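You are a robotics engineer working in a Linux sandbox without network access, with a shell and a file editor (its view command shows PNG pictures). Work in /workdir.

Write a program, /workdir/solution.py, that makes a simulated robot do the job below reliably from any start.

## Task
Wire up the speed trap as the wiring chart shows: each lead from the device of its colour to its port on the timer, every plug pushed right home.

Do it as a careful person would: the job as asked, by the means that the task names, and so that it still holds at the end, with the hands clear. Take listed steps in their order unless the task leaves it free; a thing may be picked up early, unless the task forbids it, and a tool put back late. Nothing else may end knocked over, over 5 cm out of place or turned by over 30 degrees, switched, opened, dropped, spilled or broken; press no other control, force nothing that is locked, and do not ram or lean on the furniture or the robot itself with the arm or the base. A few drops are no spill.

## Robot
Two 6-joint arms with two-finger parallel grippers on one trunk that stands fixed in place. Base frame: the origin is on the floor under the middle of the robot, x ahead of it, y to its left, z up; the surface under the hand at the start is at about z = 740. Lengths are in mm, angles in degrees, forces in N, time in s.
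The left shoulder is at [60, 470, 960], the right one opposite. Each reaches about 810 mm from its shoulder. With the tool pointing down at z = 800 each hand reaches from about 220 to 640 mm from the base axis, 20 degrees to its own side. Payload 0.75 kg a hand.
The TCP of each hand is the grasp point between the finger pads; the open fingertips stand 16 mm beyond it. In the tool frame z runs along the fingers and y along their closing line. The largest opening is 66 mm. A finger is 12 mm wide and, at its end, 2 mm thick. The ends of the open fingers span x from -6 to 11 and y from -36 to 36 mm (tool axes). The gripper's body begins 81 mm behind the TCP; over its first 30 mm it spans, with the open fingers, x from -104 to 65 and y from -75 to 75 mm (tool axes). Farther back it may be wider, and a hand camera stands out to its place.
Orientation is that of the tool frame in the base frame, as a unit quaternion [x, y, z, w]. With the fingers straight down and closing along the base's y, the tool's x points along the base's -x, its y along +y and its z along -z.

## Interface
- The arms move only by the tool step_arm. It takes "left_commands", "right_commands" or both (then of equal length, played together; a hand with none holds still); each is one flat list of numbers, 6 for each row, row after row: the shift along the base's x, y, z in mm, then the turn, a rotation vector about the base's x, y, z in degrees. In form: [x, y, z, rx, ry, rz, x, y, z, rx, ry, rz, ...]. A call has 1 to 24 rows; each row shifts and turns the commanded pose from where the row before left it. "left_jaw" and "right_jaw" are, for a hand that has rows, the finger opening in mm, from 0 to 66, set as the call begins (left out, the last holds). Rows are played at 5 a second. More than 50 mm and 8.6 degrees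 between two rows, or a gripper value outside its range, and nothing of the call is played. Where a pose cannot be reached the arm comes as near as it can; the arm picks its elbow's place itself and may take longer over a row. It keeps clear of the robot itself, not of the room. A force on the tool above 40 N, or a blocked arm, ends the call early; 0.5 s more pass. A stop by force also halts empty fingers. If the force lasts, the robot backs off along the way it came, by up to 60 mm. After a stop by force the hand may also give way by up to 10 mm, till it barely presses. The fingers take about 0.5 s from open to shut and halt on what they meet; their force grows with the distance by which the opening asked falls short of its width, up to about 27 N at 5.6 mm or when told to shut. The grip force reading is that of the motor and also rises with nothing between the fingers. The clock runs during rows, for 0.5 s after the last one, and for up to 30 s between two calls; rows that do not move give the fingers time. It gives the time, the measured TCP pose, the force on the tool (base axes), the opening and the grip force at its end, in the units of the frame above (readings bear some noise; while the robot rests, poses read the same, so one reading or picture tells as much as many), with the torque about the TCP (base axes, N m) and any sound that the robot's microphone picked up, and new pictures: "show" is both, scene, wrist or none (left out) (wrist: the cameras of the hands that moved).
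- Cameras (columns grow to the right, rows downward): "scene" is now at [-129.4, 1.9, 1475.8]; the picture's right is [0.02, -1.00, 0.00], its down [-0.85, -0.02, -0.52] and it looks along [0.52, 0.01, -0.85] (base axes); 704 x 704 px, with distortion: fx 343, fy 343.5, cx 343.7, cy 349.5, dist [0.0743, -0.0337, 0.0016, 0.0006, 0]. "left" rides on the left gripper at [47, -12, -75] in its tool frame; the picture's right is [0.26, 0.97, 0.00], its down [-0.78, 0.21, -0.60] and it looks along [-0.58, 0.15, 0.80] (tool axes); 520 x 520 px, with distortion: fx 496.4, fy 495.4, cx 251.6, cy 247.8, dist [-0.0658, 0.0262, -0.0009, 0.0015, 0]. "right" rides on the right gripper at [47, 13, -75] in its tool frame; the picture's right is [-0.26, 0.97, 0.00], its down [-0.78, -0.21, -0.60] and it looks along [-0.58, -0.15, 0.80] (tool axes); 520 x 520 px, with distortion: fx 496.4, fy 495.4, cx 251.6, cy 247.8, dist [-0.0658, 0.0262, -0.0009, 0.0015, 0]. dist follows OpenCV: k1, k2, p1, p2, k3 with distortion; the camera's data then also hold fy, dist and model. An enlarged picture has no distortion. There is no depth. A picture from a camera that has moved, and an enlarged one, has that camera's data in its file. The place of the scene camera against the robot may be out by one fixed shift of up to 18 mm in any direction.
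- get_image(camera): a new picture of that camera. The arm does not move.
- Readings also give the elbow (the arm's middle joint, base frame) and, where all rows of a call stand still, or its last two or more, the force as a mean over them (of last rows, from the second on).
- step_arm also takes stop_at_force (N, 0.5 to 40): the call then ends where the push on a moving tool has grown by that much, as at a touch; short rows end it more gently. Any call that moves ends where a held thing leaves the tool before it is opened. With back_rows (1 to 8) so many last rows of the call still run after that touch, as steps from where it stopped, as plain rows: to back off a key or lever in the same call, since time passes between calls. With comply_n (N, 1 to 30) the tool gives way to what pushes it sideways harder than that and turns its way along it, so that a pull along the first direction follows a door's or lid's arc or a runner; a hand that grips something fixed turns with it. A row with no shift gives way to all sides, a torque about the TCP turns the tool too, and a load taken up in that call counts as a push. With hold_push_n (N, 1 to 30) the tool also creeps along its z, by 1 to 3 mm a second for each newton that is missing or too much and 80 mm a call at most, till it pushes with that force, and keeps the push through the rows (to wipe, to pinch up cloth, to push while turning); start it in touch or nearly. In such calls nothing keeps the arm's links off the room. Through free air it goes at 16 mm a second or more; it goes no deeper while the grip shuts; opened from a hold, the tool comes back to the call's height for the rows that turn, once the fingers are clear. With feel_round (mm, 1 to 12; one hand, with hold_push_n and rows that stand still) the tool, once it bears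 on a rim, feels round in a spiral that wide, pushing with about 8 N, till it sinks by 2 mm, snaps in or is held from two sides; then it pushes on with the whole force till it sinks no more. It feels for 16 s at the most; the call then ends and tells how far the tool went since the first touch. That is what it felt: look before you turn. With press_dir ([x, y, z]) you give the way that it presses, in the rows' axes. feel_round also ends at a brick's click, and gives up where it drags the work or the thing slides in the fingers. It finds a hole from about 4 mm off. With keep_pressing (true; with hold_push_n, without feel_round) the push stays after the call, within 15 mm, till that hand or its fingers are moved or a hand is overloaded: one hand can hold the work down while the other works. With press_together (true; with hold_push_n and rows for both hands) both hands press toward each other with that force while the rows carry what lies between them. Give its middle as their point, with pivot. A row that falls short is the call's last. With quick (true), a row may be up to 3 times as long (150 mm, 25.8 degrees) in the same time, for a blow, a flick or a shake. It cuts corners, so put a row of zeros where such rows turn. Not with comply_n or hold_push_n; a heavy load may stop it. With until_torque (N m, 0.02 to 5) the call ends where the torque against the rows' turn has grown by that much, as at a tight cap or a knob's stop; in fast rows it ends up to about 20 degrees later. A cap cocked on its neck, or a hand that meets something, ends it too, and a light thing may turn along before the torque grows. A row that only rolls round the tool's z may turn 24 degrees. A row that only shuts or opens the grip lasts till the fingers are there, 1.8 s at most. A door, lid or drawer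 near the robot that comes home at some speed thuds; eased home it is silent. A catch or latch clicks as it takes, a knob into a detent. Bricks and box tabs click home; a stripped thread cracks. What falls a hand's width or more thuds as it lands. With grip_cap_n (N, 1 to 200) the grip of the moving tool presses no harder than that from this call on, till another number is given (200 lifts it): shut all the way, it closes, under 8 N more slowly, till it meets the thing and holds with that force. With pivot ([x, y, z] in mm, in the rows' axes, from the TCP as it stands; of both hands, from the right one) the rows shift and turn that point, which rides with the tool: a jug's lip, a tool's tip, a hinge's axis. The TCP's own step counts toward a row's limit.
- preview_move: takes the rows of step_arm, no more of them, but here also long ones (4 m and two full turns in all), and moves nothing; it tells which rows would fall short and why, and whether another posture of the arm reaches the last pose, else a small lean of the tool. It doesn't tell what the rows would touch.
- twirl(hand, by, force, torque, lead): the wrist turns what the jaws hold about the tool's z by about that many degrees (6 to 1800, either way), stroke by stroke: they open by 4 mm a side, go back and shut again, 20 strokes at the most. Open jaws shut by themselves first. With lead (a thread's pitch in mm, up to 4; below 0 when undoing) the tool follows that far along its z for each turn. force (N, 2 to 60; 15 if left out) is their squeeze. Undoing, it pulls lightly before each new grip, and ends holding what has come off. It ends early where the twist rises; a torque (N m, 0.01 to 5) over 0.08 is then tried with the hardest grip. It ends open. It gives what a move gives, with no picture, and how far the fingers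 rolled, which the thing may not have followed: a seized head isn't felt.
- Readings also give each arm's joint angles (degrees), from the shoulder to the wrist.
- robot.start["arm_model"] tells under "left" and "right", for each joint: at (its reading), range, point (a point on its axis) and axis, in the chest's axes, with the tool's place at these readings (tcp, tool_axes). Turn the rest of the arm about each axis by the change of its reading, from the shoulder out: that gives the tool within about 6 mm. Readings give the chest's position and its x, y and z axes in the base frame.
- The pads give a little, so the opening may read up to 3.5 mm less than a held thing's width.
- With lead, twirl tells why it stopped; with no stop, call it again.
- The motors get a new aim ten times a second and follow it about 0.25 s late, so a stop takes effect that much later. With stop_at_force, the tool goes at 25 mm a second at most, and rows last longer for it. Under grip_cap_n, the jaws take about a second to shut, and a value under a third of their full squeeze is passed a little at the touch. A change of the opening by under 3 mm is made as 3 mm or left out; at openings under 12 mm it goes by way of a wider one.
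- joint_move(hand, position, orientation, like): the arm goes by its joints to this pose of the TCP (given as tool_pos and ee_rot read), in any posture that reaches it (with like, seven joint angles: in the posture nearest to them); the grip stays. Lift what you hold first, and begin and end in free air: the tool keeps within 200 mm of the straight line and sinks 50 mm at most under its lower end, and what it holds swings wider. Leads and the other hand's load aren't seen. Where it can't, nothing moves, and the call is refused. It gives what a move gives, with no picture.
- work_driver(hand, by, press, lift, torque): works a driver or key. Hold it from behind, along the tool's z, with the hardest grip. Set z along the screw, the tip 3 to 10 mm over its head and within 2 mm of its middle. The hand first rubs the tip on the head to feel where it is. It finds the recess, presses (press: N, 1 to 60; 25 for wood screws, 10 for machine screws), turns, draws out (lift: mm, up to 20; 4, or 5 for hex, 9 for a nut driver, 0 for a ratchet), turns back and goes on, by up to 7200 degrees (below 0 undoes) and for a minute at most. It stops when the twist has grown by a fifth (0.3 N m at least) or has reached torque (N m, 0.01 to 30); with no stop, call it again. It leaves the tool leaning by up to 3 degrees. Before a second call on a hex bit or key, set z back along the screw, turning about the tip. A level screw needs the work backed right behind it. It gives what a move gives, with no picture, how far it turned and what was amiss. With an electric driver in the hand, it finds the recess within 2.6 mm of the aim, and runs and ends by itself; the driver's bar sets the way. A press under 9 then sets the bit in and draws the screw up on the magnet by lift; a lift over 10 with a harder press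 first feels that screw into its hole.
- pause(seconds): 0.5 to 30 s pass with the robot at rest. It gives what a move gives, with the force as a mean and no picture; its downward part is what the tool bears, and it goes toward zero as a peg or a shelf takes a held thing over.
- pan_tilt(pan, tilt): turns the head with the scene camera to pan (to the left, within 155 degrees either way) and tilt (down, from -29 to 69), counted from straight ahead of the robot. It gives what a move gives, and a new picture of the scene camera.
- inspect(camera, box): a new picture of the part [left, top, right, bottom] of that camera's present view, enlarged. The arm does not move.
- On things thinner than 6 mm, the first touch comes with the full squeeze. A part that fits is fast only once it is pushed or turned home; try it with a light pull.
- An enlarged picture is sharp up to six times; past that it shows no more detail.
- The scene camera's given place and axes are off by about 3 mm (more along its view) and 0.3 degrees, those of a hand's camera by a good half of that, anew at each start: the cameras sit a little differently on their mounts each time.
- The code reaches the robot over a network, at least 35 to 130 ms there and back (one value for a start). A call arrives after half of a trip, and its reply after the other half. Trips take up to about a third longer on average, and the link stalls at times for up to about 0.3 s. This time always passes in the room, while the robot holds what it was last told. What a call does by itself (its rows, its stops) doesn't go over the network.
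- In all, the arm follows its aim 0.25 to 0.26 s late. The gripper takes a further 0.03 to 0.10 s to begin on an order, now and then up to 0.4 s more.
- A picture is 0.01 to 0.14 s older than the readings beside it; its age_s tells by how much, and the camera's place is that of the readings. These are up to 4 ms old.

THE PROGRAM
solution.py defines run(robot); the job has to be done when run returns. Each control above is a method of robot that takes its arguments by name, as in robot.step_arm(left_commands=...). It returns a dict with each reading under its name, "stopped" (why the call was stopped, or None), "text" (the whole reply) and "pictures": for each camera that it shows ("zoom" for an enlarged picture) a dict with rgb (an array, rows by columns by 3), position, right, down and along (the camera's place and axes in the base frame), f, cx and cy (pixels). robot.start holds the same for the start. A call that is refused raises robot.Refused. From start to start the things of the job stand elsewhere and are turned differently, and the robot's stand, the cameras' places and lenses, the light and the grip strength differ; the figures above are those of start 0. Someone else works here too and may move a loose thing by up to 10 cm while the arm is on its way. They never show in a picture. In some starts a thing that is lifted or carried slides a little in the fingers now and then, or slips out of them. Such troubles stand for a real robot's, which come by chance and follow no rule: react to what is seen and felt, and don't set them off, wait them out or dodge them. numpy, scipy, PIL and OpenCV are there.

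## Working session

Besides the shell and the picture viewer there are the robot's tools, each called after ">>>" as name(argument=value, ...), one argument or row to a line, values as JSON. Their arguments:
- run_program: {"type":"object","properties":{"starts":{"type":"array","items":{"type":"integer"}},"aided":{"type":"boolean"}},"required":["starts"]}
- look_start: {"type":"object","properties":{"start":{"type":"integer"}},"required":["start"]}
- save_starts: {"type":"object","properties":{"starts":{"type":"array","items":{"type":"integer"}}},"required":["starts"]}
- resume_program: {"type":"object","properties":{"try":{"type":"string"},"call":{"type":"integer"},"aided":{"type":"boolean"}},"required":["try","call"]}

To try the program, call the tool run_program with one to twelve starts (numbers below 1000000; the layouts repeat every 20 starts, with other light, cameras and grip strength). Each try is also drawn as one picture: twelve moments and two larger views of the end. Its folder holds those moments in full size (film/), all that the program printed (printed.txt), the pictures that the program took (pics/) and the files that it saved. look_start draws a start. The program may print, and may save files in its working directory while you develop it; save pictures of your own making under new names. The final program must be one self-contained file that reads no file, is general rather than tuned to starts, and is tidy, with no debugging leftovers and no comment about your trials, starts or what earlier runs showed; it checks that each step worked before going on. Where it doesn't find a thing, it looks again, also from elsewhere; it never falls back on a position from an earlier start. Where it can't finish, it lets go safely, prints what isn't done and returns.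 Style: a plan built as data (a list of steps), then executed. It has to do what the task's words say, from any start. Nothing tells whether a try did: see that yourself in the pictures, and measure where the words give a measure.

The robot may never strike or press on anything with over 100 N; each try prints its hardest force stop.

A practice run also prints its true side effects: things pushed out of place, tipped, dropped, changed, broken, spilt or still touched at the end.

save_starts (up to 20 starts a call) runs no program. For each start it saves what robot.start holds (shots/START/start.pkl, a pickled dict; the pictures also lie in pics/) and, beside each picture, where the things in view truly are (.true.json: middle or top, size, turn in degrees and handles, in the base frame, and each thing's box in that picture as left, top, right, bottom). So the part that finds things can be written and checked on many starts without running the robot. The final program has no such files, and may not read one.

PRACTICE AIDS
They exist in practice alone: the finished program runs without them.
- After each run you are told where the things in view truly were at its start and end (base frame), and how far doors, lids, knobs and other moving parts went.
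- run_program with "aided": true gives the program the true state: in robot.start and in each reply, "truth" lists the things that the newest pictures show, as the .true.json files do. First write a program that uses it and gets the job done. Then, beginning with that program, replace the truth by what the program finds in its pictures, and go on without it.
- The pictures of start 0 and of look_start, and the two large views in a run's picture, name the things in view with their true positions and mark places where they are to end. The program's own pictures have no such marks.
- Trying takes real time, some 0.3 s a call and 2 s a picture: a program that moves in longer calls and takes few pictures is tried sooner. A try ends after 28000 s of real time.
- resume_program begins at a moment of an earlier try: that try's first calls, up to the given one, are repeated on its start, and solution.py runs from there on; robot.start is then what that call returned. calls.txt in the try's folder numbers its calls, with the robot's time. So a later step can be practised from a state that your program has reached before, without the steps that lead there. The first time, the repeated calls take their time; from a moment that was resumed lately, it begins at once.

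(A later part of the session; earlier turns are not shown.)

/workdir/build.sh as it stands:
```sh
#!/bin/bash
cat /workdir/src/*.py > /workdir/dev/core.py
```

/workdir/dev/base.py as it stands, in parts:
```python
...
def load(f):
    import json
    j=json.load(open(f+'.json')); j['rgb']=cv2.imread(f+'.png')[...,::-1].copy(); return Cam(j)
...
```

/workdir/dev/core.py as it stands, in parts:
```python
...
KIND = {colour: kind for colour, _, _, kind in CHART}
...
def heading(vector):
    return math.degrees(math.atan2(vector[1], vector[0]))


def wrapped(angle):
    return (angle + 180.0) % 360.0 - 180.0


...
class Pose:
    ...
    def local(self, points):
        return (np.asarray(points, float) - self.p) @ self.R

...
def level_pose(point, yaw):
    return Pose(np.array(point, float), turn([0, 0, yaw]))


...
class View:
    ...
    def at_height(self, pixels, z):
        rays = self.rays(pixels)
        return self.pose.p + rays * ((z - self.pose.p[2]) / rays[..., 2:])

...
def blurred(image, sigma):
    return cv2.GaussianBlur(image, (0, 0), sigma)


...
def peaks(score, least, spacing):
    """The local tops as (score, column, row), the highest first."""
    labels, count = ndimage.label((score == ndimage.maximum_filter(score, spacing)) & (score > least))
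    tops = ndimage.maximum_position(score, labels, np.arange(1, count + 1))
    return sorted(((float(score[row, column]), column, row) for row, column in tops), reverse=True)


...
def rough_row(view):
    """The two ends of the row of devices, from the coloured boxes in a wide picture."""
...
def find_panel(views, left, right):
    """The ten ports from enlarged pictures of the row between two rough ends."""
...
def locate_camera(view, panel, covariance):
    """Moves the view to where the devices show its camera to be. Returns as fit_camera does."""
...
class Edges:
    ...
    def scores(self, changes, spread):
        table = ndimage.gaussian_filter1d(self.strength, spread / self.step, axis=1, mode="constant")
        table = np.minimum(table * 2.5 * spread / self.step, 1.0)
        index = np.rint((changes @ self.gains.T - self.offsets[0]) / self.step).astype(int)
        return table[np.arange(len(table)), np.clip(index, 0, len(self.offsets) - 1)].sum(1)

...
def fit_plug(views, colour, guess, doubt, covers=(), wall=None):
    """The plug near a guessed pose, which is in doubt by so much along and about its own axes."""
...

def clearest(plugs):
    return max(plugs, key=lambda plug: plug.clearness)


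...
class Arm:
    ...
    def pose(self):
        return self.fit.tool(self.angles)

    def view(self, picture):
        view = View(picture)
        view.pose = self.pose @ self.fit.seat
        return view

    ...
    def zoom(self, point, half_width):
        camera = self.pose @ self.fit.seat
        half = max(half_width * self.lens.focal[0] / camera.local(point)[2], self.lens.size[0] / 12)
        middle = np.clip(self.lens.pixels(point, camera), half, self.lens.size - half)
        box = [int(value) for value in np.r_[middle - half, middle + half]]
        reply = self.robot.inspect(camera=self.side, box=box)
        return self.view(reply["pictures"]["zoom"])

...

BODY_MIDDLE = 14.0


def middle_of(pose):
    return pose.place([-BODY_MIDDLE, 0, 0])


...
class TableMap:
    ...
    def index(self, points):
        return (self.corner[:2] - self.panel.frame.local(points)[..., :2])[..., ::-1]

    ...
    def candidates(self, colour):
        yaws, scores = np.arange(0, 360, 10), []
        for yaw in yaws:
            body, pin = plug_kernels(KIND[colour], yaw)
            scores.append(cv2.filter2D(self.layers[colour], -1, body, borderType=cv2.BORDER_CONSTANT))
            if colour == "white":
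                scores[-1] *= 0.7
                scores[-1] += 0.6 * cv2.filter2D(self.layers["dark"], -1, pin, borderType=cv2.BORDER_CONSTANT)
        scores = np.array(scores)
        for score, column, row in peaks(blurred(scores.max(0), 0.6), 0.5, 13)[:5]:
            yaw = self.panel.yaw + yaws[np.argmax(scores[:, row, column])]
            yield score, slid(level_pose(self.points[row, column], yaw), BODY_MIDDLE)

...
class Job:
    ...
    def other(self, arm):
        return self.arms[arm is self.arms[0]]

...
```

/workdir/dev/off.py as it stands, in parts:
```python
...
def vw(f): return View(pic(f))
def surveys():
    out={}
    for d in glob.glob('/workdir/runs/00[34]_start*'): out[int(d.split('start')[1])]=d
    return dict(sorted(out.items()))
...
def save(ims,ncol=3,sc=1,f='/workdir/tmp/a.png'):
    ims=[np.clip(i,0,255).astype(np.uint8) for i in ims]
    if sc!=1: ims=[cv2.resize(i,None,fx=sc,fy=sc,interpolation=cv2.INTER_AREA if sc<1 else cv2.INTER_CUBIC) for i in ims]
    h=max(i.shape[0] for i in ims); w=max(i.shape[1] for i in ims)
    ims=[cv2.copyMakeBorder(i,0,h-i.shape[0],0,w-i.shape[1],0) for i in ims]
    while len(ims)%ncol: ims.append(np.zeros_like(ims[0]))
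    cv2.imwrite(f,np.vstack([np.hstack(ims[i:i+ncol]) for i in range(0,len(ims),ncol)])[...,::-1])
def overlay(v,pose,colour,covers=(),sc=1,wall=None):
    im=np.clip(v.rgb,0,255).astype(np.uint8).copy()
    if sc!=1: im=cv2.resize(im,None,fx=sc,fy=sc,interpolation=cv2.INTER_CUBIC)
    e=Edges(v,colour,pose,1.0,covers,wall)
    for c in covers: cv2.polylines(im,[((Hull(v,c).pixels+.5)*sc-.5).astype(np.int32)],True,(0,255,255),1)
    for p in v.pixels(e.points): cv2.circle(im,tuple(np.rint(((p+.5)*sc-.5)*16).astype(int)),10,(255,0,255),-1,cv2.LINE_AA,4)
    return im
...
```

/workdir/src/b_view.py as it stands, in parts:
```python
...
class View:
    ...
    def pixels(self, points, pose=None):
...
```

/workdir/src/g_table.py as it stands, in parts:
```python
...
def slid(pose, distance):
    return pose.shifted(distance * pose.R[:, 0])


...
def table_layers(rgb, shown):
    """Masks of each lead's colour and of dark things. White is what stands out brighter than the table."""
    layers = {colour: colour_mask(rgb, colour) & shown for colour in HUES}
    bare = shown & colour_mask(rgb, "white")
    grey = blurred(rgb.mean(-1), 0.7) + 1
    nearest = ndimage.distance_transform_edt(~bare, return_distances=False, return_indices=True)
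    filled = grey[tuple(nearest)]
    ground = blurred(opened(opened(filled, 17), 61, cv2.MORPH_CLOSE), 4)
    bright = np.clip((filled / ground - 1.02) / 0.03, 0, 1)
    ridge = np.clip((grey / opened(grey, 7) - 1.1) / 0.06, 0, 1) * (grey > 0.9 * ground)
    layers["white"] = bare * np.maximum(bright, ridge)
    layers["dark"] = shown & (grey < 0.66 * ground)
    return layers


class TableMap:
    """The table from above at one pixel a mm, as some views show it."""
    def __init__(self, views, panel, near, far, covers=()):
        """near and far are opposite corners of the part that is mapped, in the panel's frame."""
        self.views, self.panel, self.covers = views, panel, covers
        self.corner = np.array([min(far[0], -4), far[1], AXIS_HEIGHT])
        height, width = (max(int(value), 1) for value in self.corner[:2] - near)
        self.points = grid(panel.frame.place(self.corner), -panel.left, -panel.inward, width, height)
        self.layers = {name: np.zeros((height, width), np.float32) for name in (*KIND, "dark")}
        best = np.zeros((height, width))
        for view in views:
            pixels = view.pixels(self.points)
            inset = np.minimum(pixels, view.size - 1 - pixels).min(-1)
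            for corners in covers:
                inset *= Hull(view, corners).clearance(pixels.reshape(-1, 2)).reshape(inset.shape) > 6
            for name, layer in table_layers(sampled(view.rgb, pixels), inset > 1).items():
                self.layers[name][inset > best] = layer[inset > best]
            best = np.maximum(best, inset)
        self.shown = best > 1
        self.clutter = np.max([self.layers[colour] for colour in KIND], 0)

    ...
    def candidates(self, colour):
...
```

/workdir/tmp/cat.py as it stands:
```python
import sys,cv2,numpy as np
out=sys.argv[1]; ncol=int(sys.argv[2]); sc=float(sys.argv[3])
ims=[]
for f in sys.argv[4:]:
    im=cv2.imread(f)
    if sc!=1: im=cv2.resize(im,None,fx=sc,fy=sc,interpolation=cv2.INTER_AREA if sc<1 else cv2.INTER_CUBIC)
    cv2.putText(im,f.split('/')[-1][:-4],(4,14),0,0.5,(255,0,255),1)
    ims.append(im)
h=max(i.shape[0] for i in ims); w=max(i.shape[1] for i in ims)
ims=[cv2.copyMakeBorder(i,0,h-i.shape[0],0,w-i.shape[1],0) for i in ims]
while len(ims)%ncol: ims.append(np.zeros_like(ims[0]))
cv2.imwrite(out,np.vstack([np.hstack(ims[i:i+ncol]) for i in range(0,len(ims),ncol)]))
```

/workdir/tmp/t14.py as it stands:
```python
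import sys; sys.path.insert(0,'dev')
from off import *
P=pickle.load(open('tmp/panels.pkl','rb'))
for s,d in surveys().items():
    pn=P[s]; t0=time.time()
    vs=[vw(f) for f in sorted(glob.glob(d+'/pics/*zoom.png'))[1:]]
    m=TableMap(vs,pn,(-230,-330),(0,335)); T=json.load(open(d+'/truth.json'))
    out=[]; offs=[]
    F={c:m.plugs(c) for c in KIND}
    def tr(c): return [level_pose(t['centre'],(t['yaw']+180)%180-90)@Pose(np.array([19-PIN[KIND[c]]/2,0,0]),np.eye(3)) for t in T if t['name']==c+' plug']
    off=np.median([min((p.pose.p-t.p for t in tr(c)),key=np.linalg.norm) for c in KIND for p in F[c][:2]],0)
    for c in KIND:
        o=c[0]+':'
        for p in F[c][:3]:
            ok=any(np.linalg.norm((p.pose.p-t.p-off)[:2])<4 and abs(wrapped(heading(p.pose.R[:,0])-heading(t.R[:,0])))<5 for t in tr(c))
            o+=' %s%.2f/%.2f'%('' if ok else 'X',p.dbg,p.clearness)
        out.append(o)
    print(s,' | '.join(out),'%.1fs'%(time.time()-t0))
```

View /workdir/tmp/a.png

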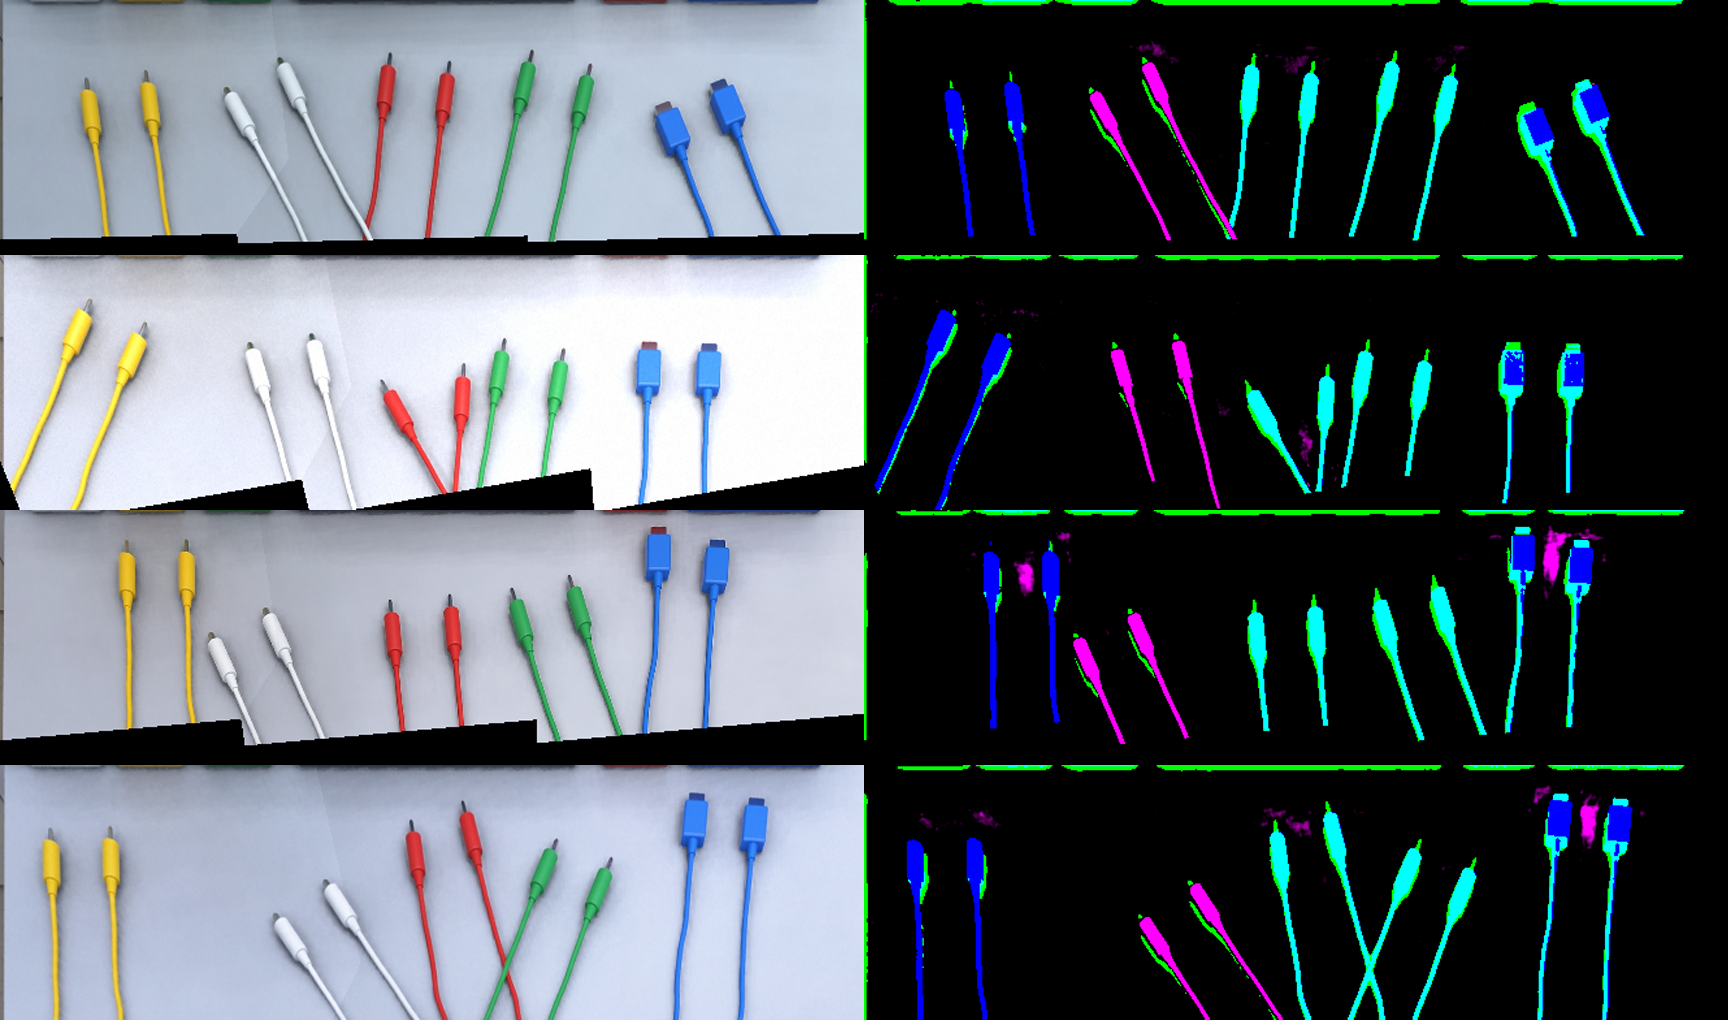

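```bash
cd /workdir; python3 - <<'E'
s=open('src/g_table.py').read()
s=s.replace("bright = np.clip((filled / ground - 1.02) / 0.03, 0, 1)","bright = np.clip((filled / ground - 1.02) / 0.06, 0, 1)")
s=s.replace("self.clutter = np.max([self.layers[colour] for colour in KIND], 0)","self.clutter = np.max([self.layers[colour] for colour in KIND], 0) > 0.75")
open('src/g_table.py','w').write(s)
E
./build.sh; cat > tmp/t15.py <<'E'
import sys; sys.path.insert(0,'dev')
from off import *
P=pickle.load(open('tmp/panels.pkl','rb')); B={c:[] for c in KIND}
for s,d in surveys().items():
    pn=P[s]
    vs=[vw(f) for f in sorted(glob.glob(d+'/pics/*zoom.png'))[1:]]
    m=TableMap(vs,pn,(-230,-330),(0,335))
    for c in ('white','red','blue'):
        for sc,g in list(m.candidates(c))[:2]:
            v=min(vs, key=lambda view: np.abs(view.pixels(g.p) / view.size - 0.5).max())
            p=clearest(fit_plug([v],c,slid(g,k),(2.5, 1.5, 0.7, 1, 1, 4)) for k in (-4,0,4,8))
            B[c].append(np.r_[g.local(p.pose.p)[:2],wrapped(heading(p.pose.R[:,0])-heading(g.R[:,0])),p.clearness,sc])
for c in ('white','red','blue'): b=np.array(B[c]); print(c,b.mean(0),b.std(0),b.min(0),b.max(0))
E
python3 tmp/t15.py; ls runs/023_start0/pics/*.png runs/023_start1/pics/*.png | grep -v zoom | tr '\n' ' '
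```

```text
white [-1.88  0.39  2.02  0.78  1.1 ] [0.97 1.07 4.5  0.09 0.06] [-3.13 -0.68 -4.63  0.54  1.01] [ 1.17  3.69 14.06  0.87  1.25]
red [-3.    0.22  0.66  0.71  1.28] [0.77 0.73 2.97 0.05 0.02] [-4.39 -1.44 -4.55  0.6   1.24] [-0.55  1.25  5.6   0.79  1.3 ]
blue [-2.71  0.24  0.42  0.74  1.26] [0.83 0.99 2.86 0.05 0.02] [-3.97 -1.64 -3.78  0.66  1.21] [-0.62  2.2   5.92  0.82  1.3 ]
runs/023_start0/pics/000_left.png runs/023_start0/pics/000_right.png runs/023_start0/pics/000_scene.png runs/023_start0/pics/003_scene.png runs/023_start0/pics/007_scene.png runs/023_start0/pics/009_left.png runs/023_start0/pics/013_right.png runs/023_start0/pics/017_left.png runs/023_start0/pics/026_right.png runs/023_start0/pics/028_left.png runs/023_start0/pics/033_left.png runs/023_start0/pics/042_left.png runs/023_start0/pics/047_left.png runs/023_start0/pics/051_left.png runs/023_start0/pics/056_left.png runs/023_start0/pics/069_right.png runs/023_start0/pics/078_left.png runs/023_start0/pics/080_right.png runs/023_start0/pics/085_right.png runs/023_start0/pics/094_right.png runs/023_start0/pics/099_right.png runs/023_start0/pics/103_right.png runs/023_start0/pics/108_right.png runs/023_start0/pics/120_left.png runs/023_start0/pics/129_right.png runs/023_start0/pics/131_left.png runs/023_start0/pics/135_left.png runs/023_start0/pics/144_left.png runs/023_start0/pics/149_left.png runs/023_start0/pics/153_left.png runs/023_start0/pics/157_left.png runs/023_start0/pics/168_scene.png runs/023_start1/pics/000_left.png runs/023_start1/pics/000_right.png runs/023_start1/pics/000_scene.png runs/023_start1/pics/004_scene.png runs/023_start1/pics/008_scene.png runs/023_start1/pics/010_left.png runs/023_start1/pics/014_right.png runs/023_start1/pics/018_left.png runs/023_start1/pics/027_right.png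 runs/023_start1/pics/029_left.png runs/023_start1/pics/034_left.png runs/023_start1/pics/043_left.png runs/023_start1/pics/048_left.png runs/023_start1/pics/052_left.png runs/023_start1/pics/057_left.png runs/023_start1/pics/069_right.png runs/023_start1/pics/078_left.png runs/023_start1/pics/081_right.png runs/023_start1/pics/085_right.png runs/023_start1/pics/095_right.png runs/023_start1/pics/099_right.png runs/023_start1/pics/104_right.png runs/023_start1/pics/109_right.png runs/023_start1/pics/121_left.png runs/023_start1/pics/130_right.png runs/023_start1/pics/132_left.png runs/023_start1/pics/136_left.png runs/023_start1/pics/146_left.png runs/023_start1/pics/150_left.png runs/023_start1/pics/154_left.png runs/023_start1/pics/159_left.png runs/023_start1/pics/169_scene.png 
```

```bash
cd /workdir; python3 - <<'E'
s=open('src/g_table.py').read()
i=s.index("            yaw = self.panel.yaw + yaws")
s=s[:i]+'''            yield score, self.points[row, column], self.panel.yaw + yaws[np.argmax(scores[:, row, column])]

    def plugs(self, colour):
        """The plugs of this colour that lie on the table, the clearest first."""
        fits, found = [], []
        for score, spot, yaw in self.candidates(colour):
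            view = min(self.views, key=lambda view: np.abs(view.pixels(spot) / view.size - 0.5).max())
            guesses = [slid(level_pose(spot, yaw + swing), BODY_MIDDLE - 2.5) for swing in (0, -10, 10)]
            plug = find_plug([view], colour, guesses, (2.5, 1.5, 0.7, 1, 1, 4), self.covers)
            fits.append((score * plug.clearness, plug))
            plug.dbg=score
        for merit, plug in sorted(fits, key=lambda fit: -fit[0]):
            if merit > MERIT and all(np.linalg.norm(middle_of(plug.pose) - middle_of(other.pose)) > 10 for other in found):
                found.append(plug)
        return found


'''
s=s.replace("BODY_MIDDLE = 14.0","BODY_MIDDLE = 14.0\nMERIT = 0.42")
s=s.replace("peaks(blurred(scores.max(0), 0.6), 0.5, 13)[:5]","peaks(blurred(scores.max(0), 0.6), 0.65, 13)[:5]")
open('src/g_table.py','w').write(s)
s=open('src/e_plug.py').read()
i=s.index("def clearest")
s=s[:i]+'''def find_plug(views, colour, guesses, doubt, covers=(), wall=None):
    """The clearest of the fits from several guesses."""
    fits = (fit_plug(views, colour, guess, doubt, covers, wall) for guess in guesses)
    return max(fits, key=lambda plug: plug.clearness)


'''
open('src/e_plug.py','w').write(s)
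E
./build.sh; python3 tmp/t14.py | cut -c1-200
cat > tmp/t16.py <<'E'
import sys; sys.path.insert(0,'dev')
from off import *
import core; core.MERIT=0.2
ims=[]
for d,ns in (('runs/023_start0',('017_left','069_right','120_left')),('runs/023_start1',('018_left','069_right','121_left'))):
    sc=sorted(glob.glob(d+'/pics/*scene.png'))[1]
    l,r=rough_row(vw(sc)); pn=find_panel([vw(f) for f in sorted(glob.glob(d+'/pics/*zoom.png'))[:3]],l,r)
    for n,c in zip(ns,('yellow','blue','white')):
        v=vw(d+'/pics/'+n)
        ch,kn,cnt=locate_camera(v,pn,np.diag(np.array([12,12,12,2.5,2.5,2.5])**2))
        mid=pn.frame.local(v.at_height(np.array([260.,330]),pn.table+6))
        t0=time.time()
        m=TableMap([v],pn,mid[:2]-80,mid[:2]+80)
        ps=m.plugs(c); print(n,cnt,[(round(p.dbg,2),round(p.clearness,2),p.support[0]) for p in ps],time.time()-t0)
        im=v.rgb
        if ps: im=overlay(v,ps[0].pose,c)
        ims+=[im,cv2.resize(np.dstack([m.layers['white']*255,m.layers['dark']*255,m.clutter*255.]).astype(np.float32),None,fx=3,fy=3)]
save(ims,4,.8)
E
python3 tmp/t16.py
```

```text
0 w: 1.10/0.81 X1.02/0.57 | g: 1.28/0.75 1.27/0.75 | y: 1.29/0.80 1.29/0.76 | b: 1.29/0.75 1.25/0.74 | r: 1.28/0.70 1.28/0.68 2.6s
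1 w: 1.09/0.79 1.06/0.76 | g: 1.27/0.69 1.27/0.67 | y: 1.29/0.77 1.29/0.77 | b: 1.26/0.74 1.27/0.71 | r: 1.28/0.65 1.28/0.64 2.5s
2 w: 1.13/0.79 1.04/0.79 | g: 1.28/0.71 1.26/0.70 | y: 1.28/0.80 1.28/0.78 | b: 1.29/0.74 1.26/0.76 | r: 1.28/0.70 1.29/0.68 2.5s
3 w: 1.03/0.86 1.01/0.87 | g: 1.28/0.75 1.26/0.71 | y: 1.27/0.80 1.27/0.75 | b: 1.28/0.70 1.24/0.71 | r: 1.26/0.77 1.25/0.72 2.5s
4 w: 1.08/0.80 1.05/0.72 | g: 1.29/0.77 1.28/0.75 | y: 1.29/0.79 1.29/0.78 | b: 1.28/0.68 1.26/0.66 | r: 1.26/0.78 1.29/0.73 2.6s
5 w: 1.22/0.86 1.18/0.82 | g: 1.28/0.80 1.29/0.79 | y: 1.30/0.84 1.29/0.83 | b: 1.25/0.79 1.21/0.78 | r: 1.30/0.79 1.30/0.77 2.8s
6 w: 1.09/0.79 1.08/0.77 | g: 1.26/0.70 1.26/0.70 | y: 1.28/0.76 1.27/0.74 | b: 1.26/0.69 1.27/0.68 | r: 1.29/0.66 1.29/0.65 2.9s
7 w: 1.10/0.87 1.11/0.85 | g: 1.28/0.81 1.28/0.76 | y: 1.27/0.85 1.27/0.81 | b: 1.30/0.78 1.26/0.77 | r: 1.28/0.76 1.26/0.76 2.8s
8 w: 1.03/0.80 1.04/0.72 | g: 1.29/0.71 1.29/0.70 | y: 1.28/0.78 1.27/0.78 | b: 1.27/0.77 1.23/0.78 | r: 1.29/0.70 1.29/0.69 2.7s
9 w: 1.18/0.87 1.13/0.88 | g: 1.28/0.75 1.29/0.74 | y: 1.29/0.84 1.29/0.82 | b: 1.25/0.71 1.24/0.70 | r: 1.25/0.76 1.26/0.74 2.7s
10 w: 1.06/0.77 1.05/0.70 | g: 1.29/0.76 1.28/0.73 | y: 1.30/0.76 1.29/0.74 | b: 1.28/0.70 1.28/0.70 | r: 1.25/0.68 1.29/0.62 2.3s
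12 w: 1.09/0.84 1.05/0.80 | g: 1.29/0.72 1.29/0.72 | y: 1.28/0.83 1.27/0.83 | b: 1.27/0.81 1.25/0.77 | r: 1.29/0.78 1.29/0.73 2.4s
13 w: 1.15/0.76 1.14/0.75 | g: 1.29/0.76 1.28/0.76 | y: 1.28/0.78 1.28/0.77 | b: 1.27/0.81 1.26/0.79 | r: 1.25/0.69 1.24/0.69 2.3s
14 w: 1.19/0.84 1.21/0.83 | g: 1.29/0.76 1.29/0.74 | y: 1.29/0.71 1.16/0.70 | b: 1.24/0.79 1.23/0.77 | r: 1.25/0.77 1.25/0.77 2.3s
16 w: 1.15/0.83 1.13/0.81 | g: 1.29/0.79 1.29/0.76 | y: 1.29/0.83 1.29/0.79 | b: 1.29/0.81 1.28/0.78 | r: 1.28/0.79 1.29/0.78 2.1s
17 w: 1.14/0.84 1.13/0.81 | g: 1.29/0.80 1.30/0.76 | y: 1.29/0.85 1.27/0.81 | b: 1.27/0.79 1.25/0.78 | r: 1.28/0.73 1.30/0.68 2.4s
18 w: X1.01/0.56 X1.01/0.54 | g: 1.29/0.71 1.29/0.67 | y: 1.28/0.79 1.28/0.79 | b: 1.23/0.65 1.23/0.65 | r: 1.28/0.65 1.28/0.60 2.6s
19 w: 1.25/0.74 1.05/0.72 | g: 1.25/0.67 1.25/0.66 | y: 1.29/0.77 1.29/0.76 | b: 1.27/0.74 1.25/0.73 | r: 1.27/0.67 1.29/0.65 2.4s
017_left 0 [] 0.04095053672790527
069_right 4 [] 0.25545525550842285
120_left 0 [(0.67, 0.32, array([0.03, 0.23, 0.66]))] 0.18369078636169434
018_left 4 [] 0.18128561973571777
069_right 2 [] 0.03374218940734863
121_left 5 [] 0.16014337539672852
```

View /workdir/tmp/a.png

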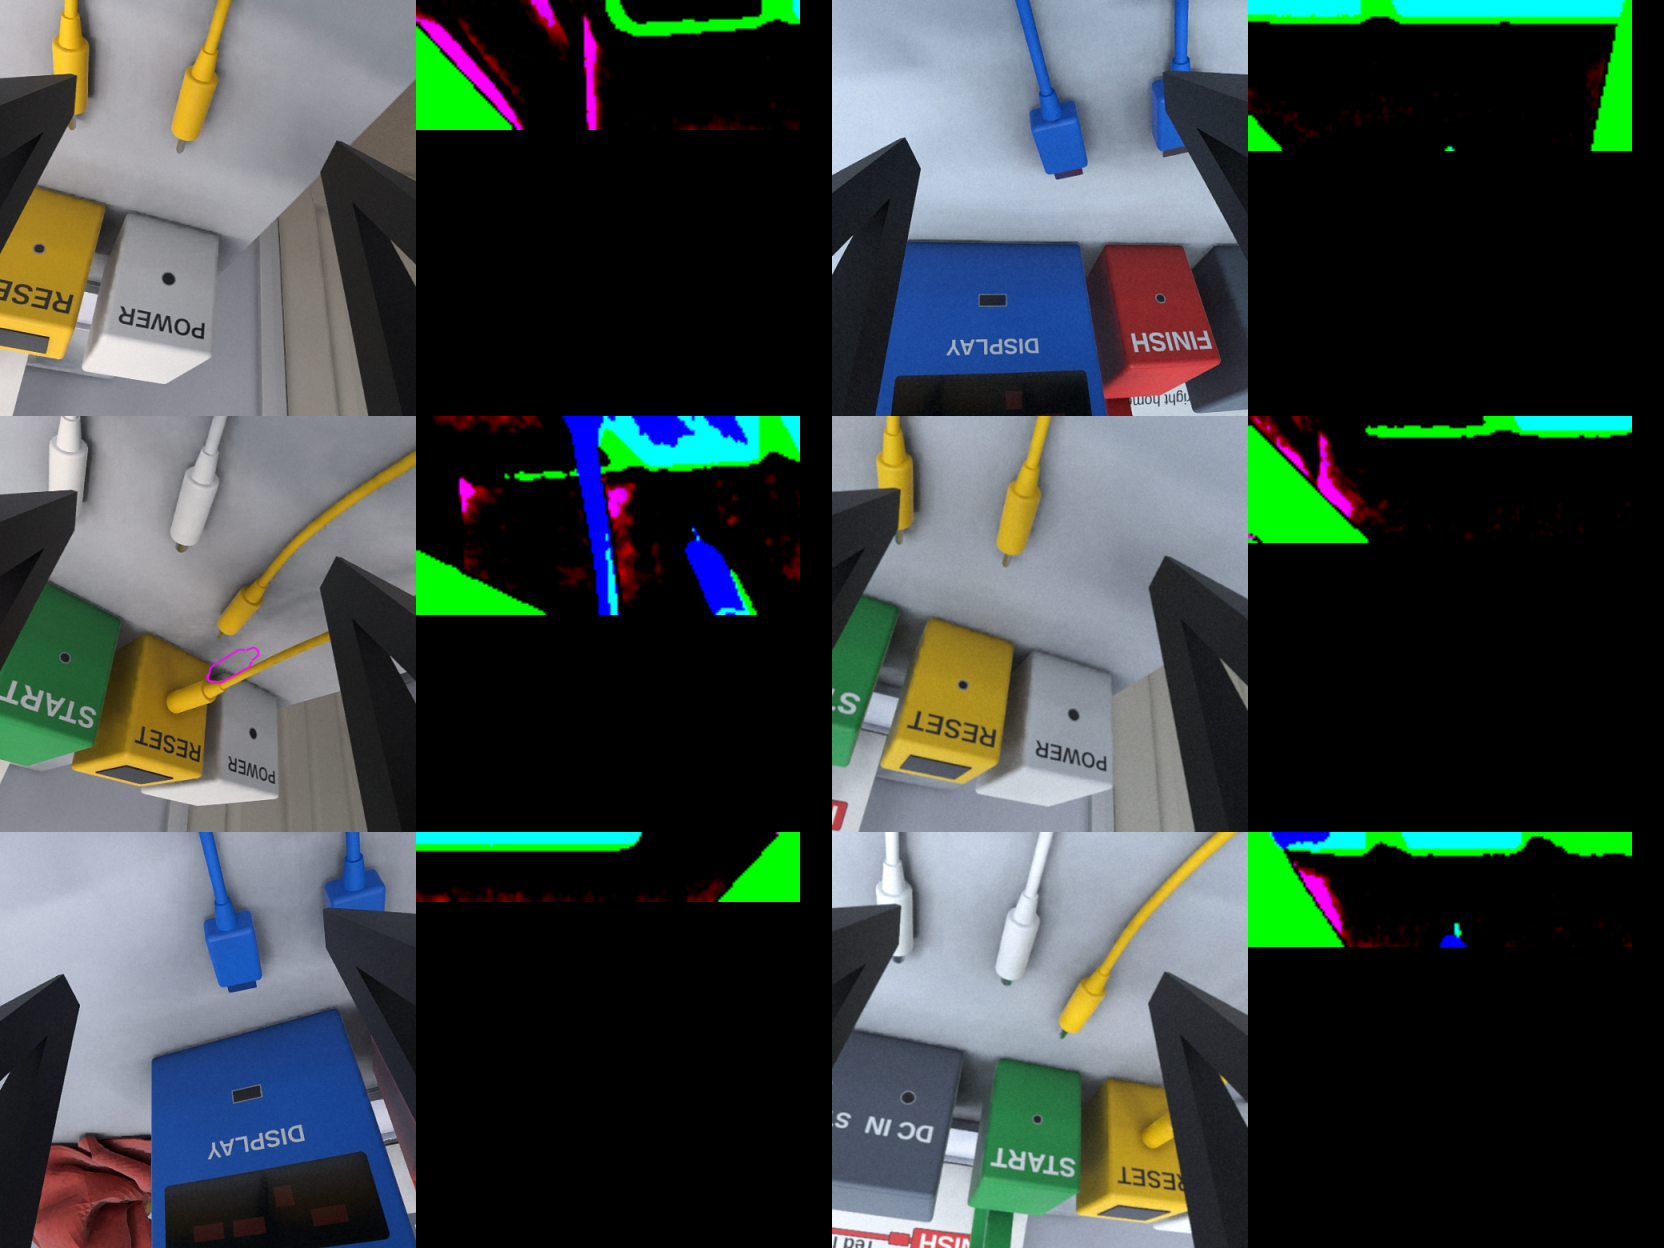

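```bash
cd /workdir; sed -i 's/\[260.,330\]/[250.,120]/' tmp/t16.py; python3 tmp/t16.py; cp tmp/a.png tmp/b.png; cat > tmp/t15.py <<'E'
import sys; sys.path.insert(0,'dev')
from off import *
P=pickle.load(open('tmp/panels.pkl','rb')); ims=[]
for s,c in ((0,'white'),(18,'white')):
    d=surveys()[s]; pn=P[s]
    vs=[vw(f) for f in sorted(glob.glob(d+'/pics/*zoom.png'))[1:]]
    m=TableMap(vs,pn,(-230,-330),(0,335))
    for sc,spot,yaw in list(m.candidates(c))[:2]:
        v=min(vs, key=lambda view: np.abs(view.pixels(spot) / view.size - 0.5).max())
        g=slid(level_pose(spot,yaw),11.5); p=fit_plug([v],c,g,(2.5, 1.5, 0.7, 1, 1, 4))
        for q in (g,p.pose):
            im=overlay(v,q,c,sc=3); u=(v.pixels(spot)*3).astype(int)
            im=cv2.copyMakeBorder(im,200,200,200,200,0); ims.append(im[u[1]+30:u[1]+370,u[0]+80:u[0]+320])
save(ims,8)
E
python3 tmp/t15.py; python3 tmp/cat.py tmp/c.png 1 1 tmp/a.png; python3 -c "
import cv2,numpy as np
a=cv2.imread('tmp/a.png');b=cv2.imread('tmp/b.png');b=cv2.resize(b,None,fx=.75,fy=.75,interpolation=cv2.INTER_AREA);b=cv2.copyMakeBorder(b,0,0,0,a.shape[1]-b.shape[1],0);cv2.imwrite('tmp/c.png',np.vstack([a,b]))"
```

```text
017_left 0 [(1.3, 0.59, array([0.32, 0.55, 0.83])), (1.15, 0.32, array([0.17, 0.29, 0.48]))] 0.19396615028381348
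069_right 4 [(1.28, 0.79, array([0.63, 0.75, 0.94])), (0.74, 0.52, array([0.58, 0.37, 0.75]))] 0.22510766983032227
120_left 0 [(1.09, 0.78, array([0.73, 0.79, 0.79])), (0.92, 0.38, array([0.02, 0.55, 0.32]))] 0.32036375999450684
018_left 4 [(1.28, 0.73, array([0.64, 0.78, 0.69])), (1.02, 0.62, array([0.66, 0.61, 0.62]))] 0.2653994560241699
069_right 2 [(1.26, 0.78, array([0.66, 0.73, 0.94])), (0.81, 0.3, array([0.58, 0.31, 0.09]))] 0.22319269180297852
121_left 5 [(0.96, 0.76, array([0.72, 0.82, 0.71])), (0.66, 0.31, array([0.05, 0.37, 0.39]))] 0.31998229026794434
```

View /workdir/tmp/c.png

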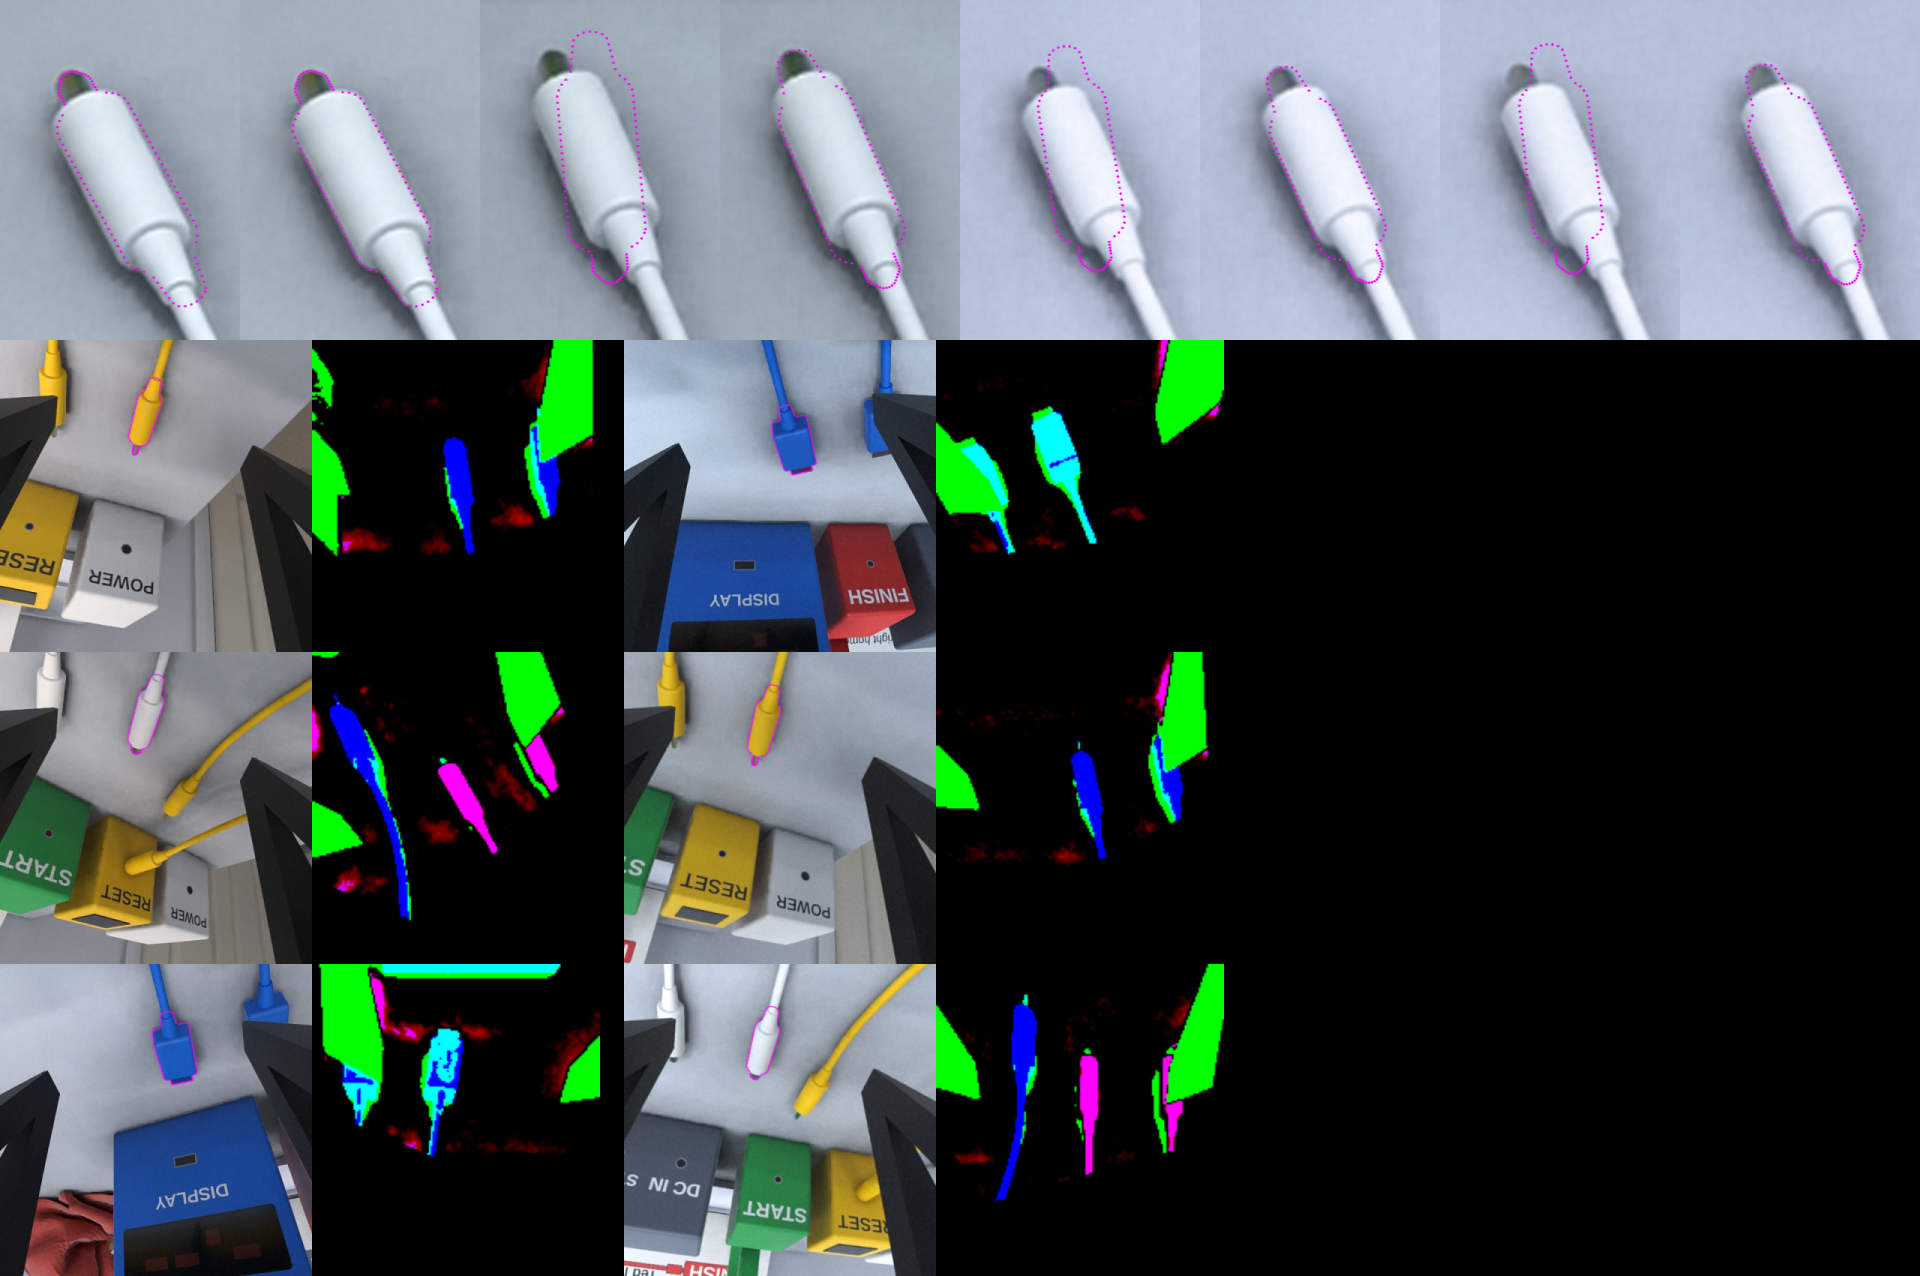

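```bash
cd /workdir; python3 - <<'E'
s=open('src/g_table.py').read()
s=s.replace("for swing in (0, -10, 10)]","for swing in (-5, 5, 175, 185)]")
open('src/g_table.py','w').write(s)
E
./build.sh; python3 tmp/t14.py | cut -c1-32,130-; cat tmp/reach.py | head -40; grep -n "text" runs/023_start0/calls.txt | head -3; sed -n 1,12p runs/023_start0/calls.txt | cut -c1-200; tail -2 runs/023_start0/calls.txt | cut -c1-200
```

```text
0 w: 1.10/0.81 1.02/0.81 | g: 1.
1 w: 1.09/0.79 1.06/0.75 | g: 1.
2 w: 1.13/0.80 1.04/0.79 | g: 1.
3 w: 1.03/0.86 1.01/0.87 | g: 1.
4 w: 1.08/0.80 1.05/0.72 | g: 1.
5 w: 1.22/0.86 1.18/0.82 | g: 1.
6 w: 1.09/0.79 1.08/0.77 | g: 1.
7 w: 1.10/0.87 1.11/0.85 | g: 1.
8 w: 1.03/0.81 1.04/0.72 | g: 1.
9 w: 1.18/0.87 1.13/0.88 | g: 1.
10 w: 1.06/0.77 1.05/0.70 | g: 1s
12 w: 1.09/0.83 1.05/0.81 | g: 1s
13 w: 1.15/0.75 1.14/0.74 | g: 1s
14 w: 1.19/0.84 1.21/0.83 | g: 1s
16 w: 1.15/0.83 1.13/0.81 | g: 1s
17 w: 1.14/0.84 1.13/0.81 | g: 1s
18 w: 1.01/0.80 1.01/0.79 | g: 1s
19 w: 1.25/0.74 1.05/0.73 | g: 1s
import sys; sys.path.insert(0,'dev')
from base import *
import pickle,json
from core import Panel,Port,Pose
m=pickle.load(open('shots/0/start.pkl','rb'))['arm_model']; K={s:Kin(m[s]) for s in m}
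k=K['left']
for e in (2,10,20,30,40,50,60,80):
    q=k.q0.copy(); q[2]=e; p,R,J=k.fk(q); print(e,np.linalg.norm(p-R[:,2]*200-[60,470,960]).round(1),end='; ')
print(np.linalg.norm(k.pt[4]-k.tcp))
def ik(side,p,R):
    k=K[side]; q=k.ik(p,R,[40,30,70,0,50,40],60); pp,RR,_=k.fk(q)
    return q if np.linalg.norm(pp-p)<.5 and q[2]>2 else None
P=pickle.load(open('tmp/panels.pkl','rb'))
for s in (0,1,4,10,18,19):
    pn=P[s]; print(s,pn.frame.p)
    for n in ('START','timer START','timer RESET','timer OUT','timer FINISH','FINISH'):
        port=pn.ports[n].frame.p-[6,0,0]; out=[]
        for side,sg in (('left',-1),('right',1)):
            for tilt,roll in((15,0),(25,0),(35,0),(20,20)):
                R=toolR(0,tilt,sg*roll); q=ik(side,port-[20,0,0]-R@[0,0,11],R); out.append('   -   ' if q is None else '%3d/%3d'%(q[2],q[4]))
            out.append('|')
        print('  %-13s'%n,*out)
    for t in json.load(open(f'shots/{s}/pics/000_scene.true.json'))['things']:
        if t['name'] in('green plug','red plug'):
            yaw=(t['yaw']+180)%180-90; out=[]
            for side,sg in (('left',-1),('right',1)):
                for tilt,roll in((15,0),(25,0),(35,0),(20,20)):
                    R=toolR(yaw,tilt,sg*roll); q=ik(side,np.array(t['centre'])-rv([0,0,yaw])@[10,0,0]-R@[0,0,11],R); out.append('   -   ' if q is None else '%3d/%3d'%(q[2],q[4]))
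                out.append('|')
            print('  %-13s'%t['name'],*out)
1 2.3 s step_arm
2 5.0 s step_arm
3 5.1 s get_image
4 5.3 s inspect
5 5.4 s inspect
6 5.5 s inspect
7 7.5 s get_image
8 9.8 s step_arm
9 9.9 s get_image
10 11.9 s step_arm
11 14.8 s step_arm
12 14.9 s get_image
142 177.7 s step_arm
143 177.8 s get_image
```

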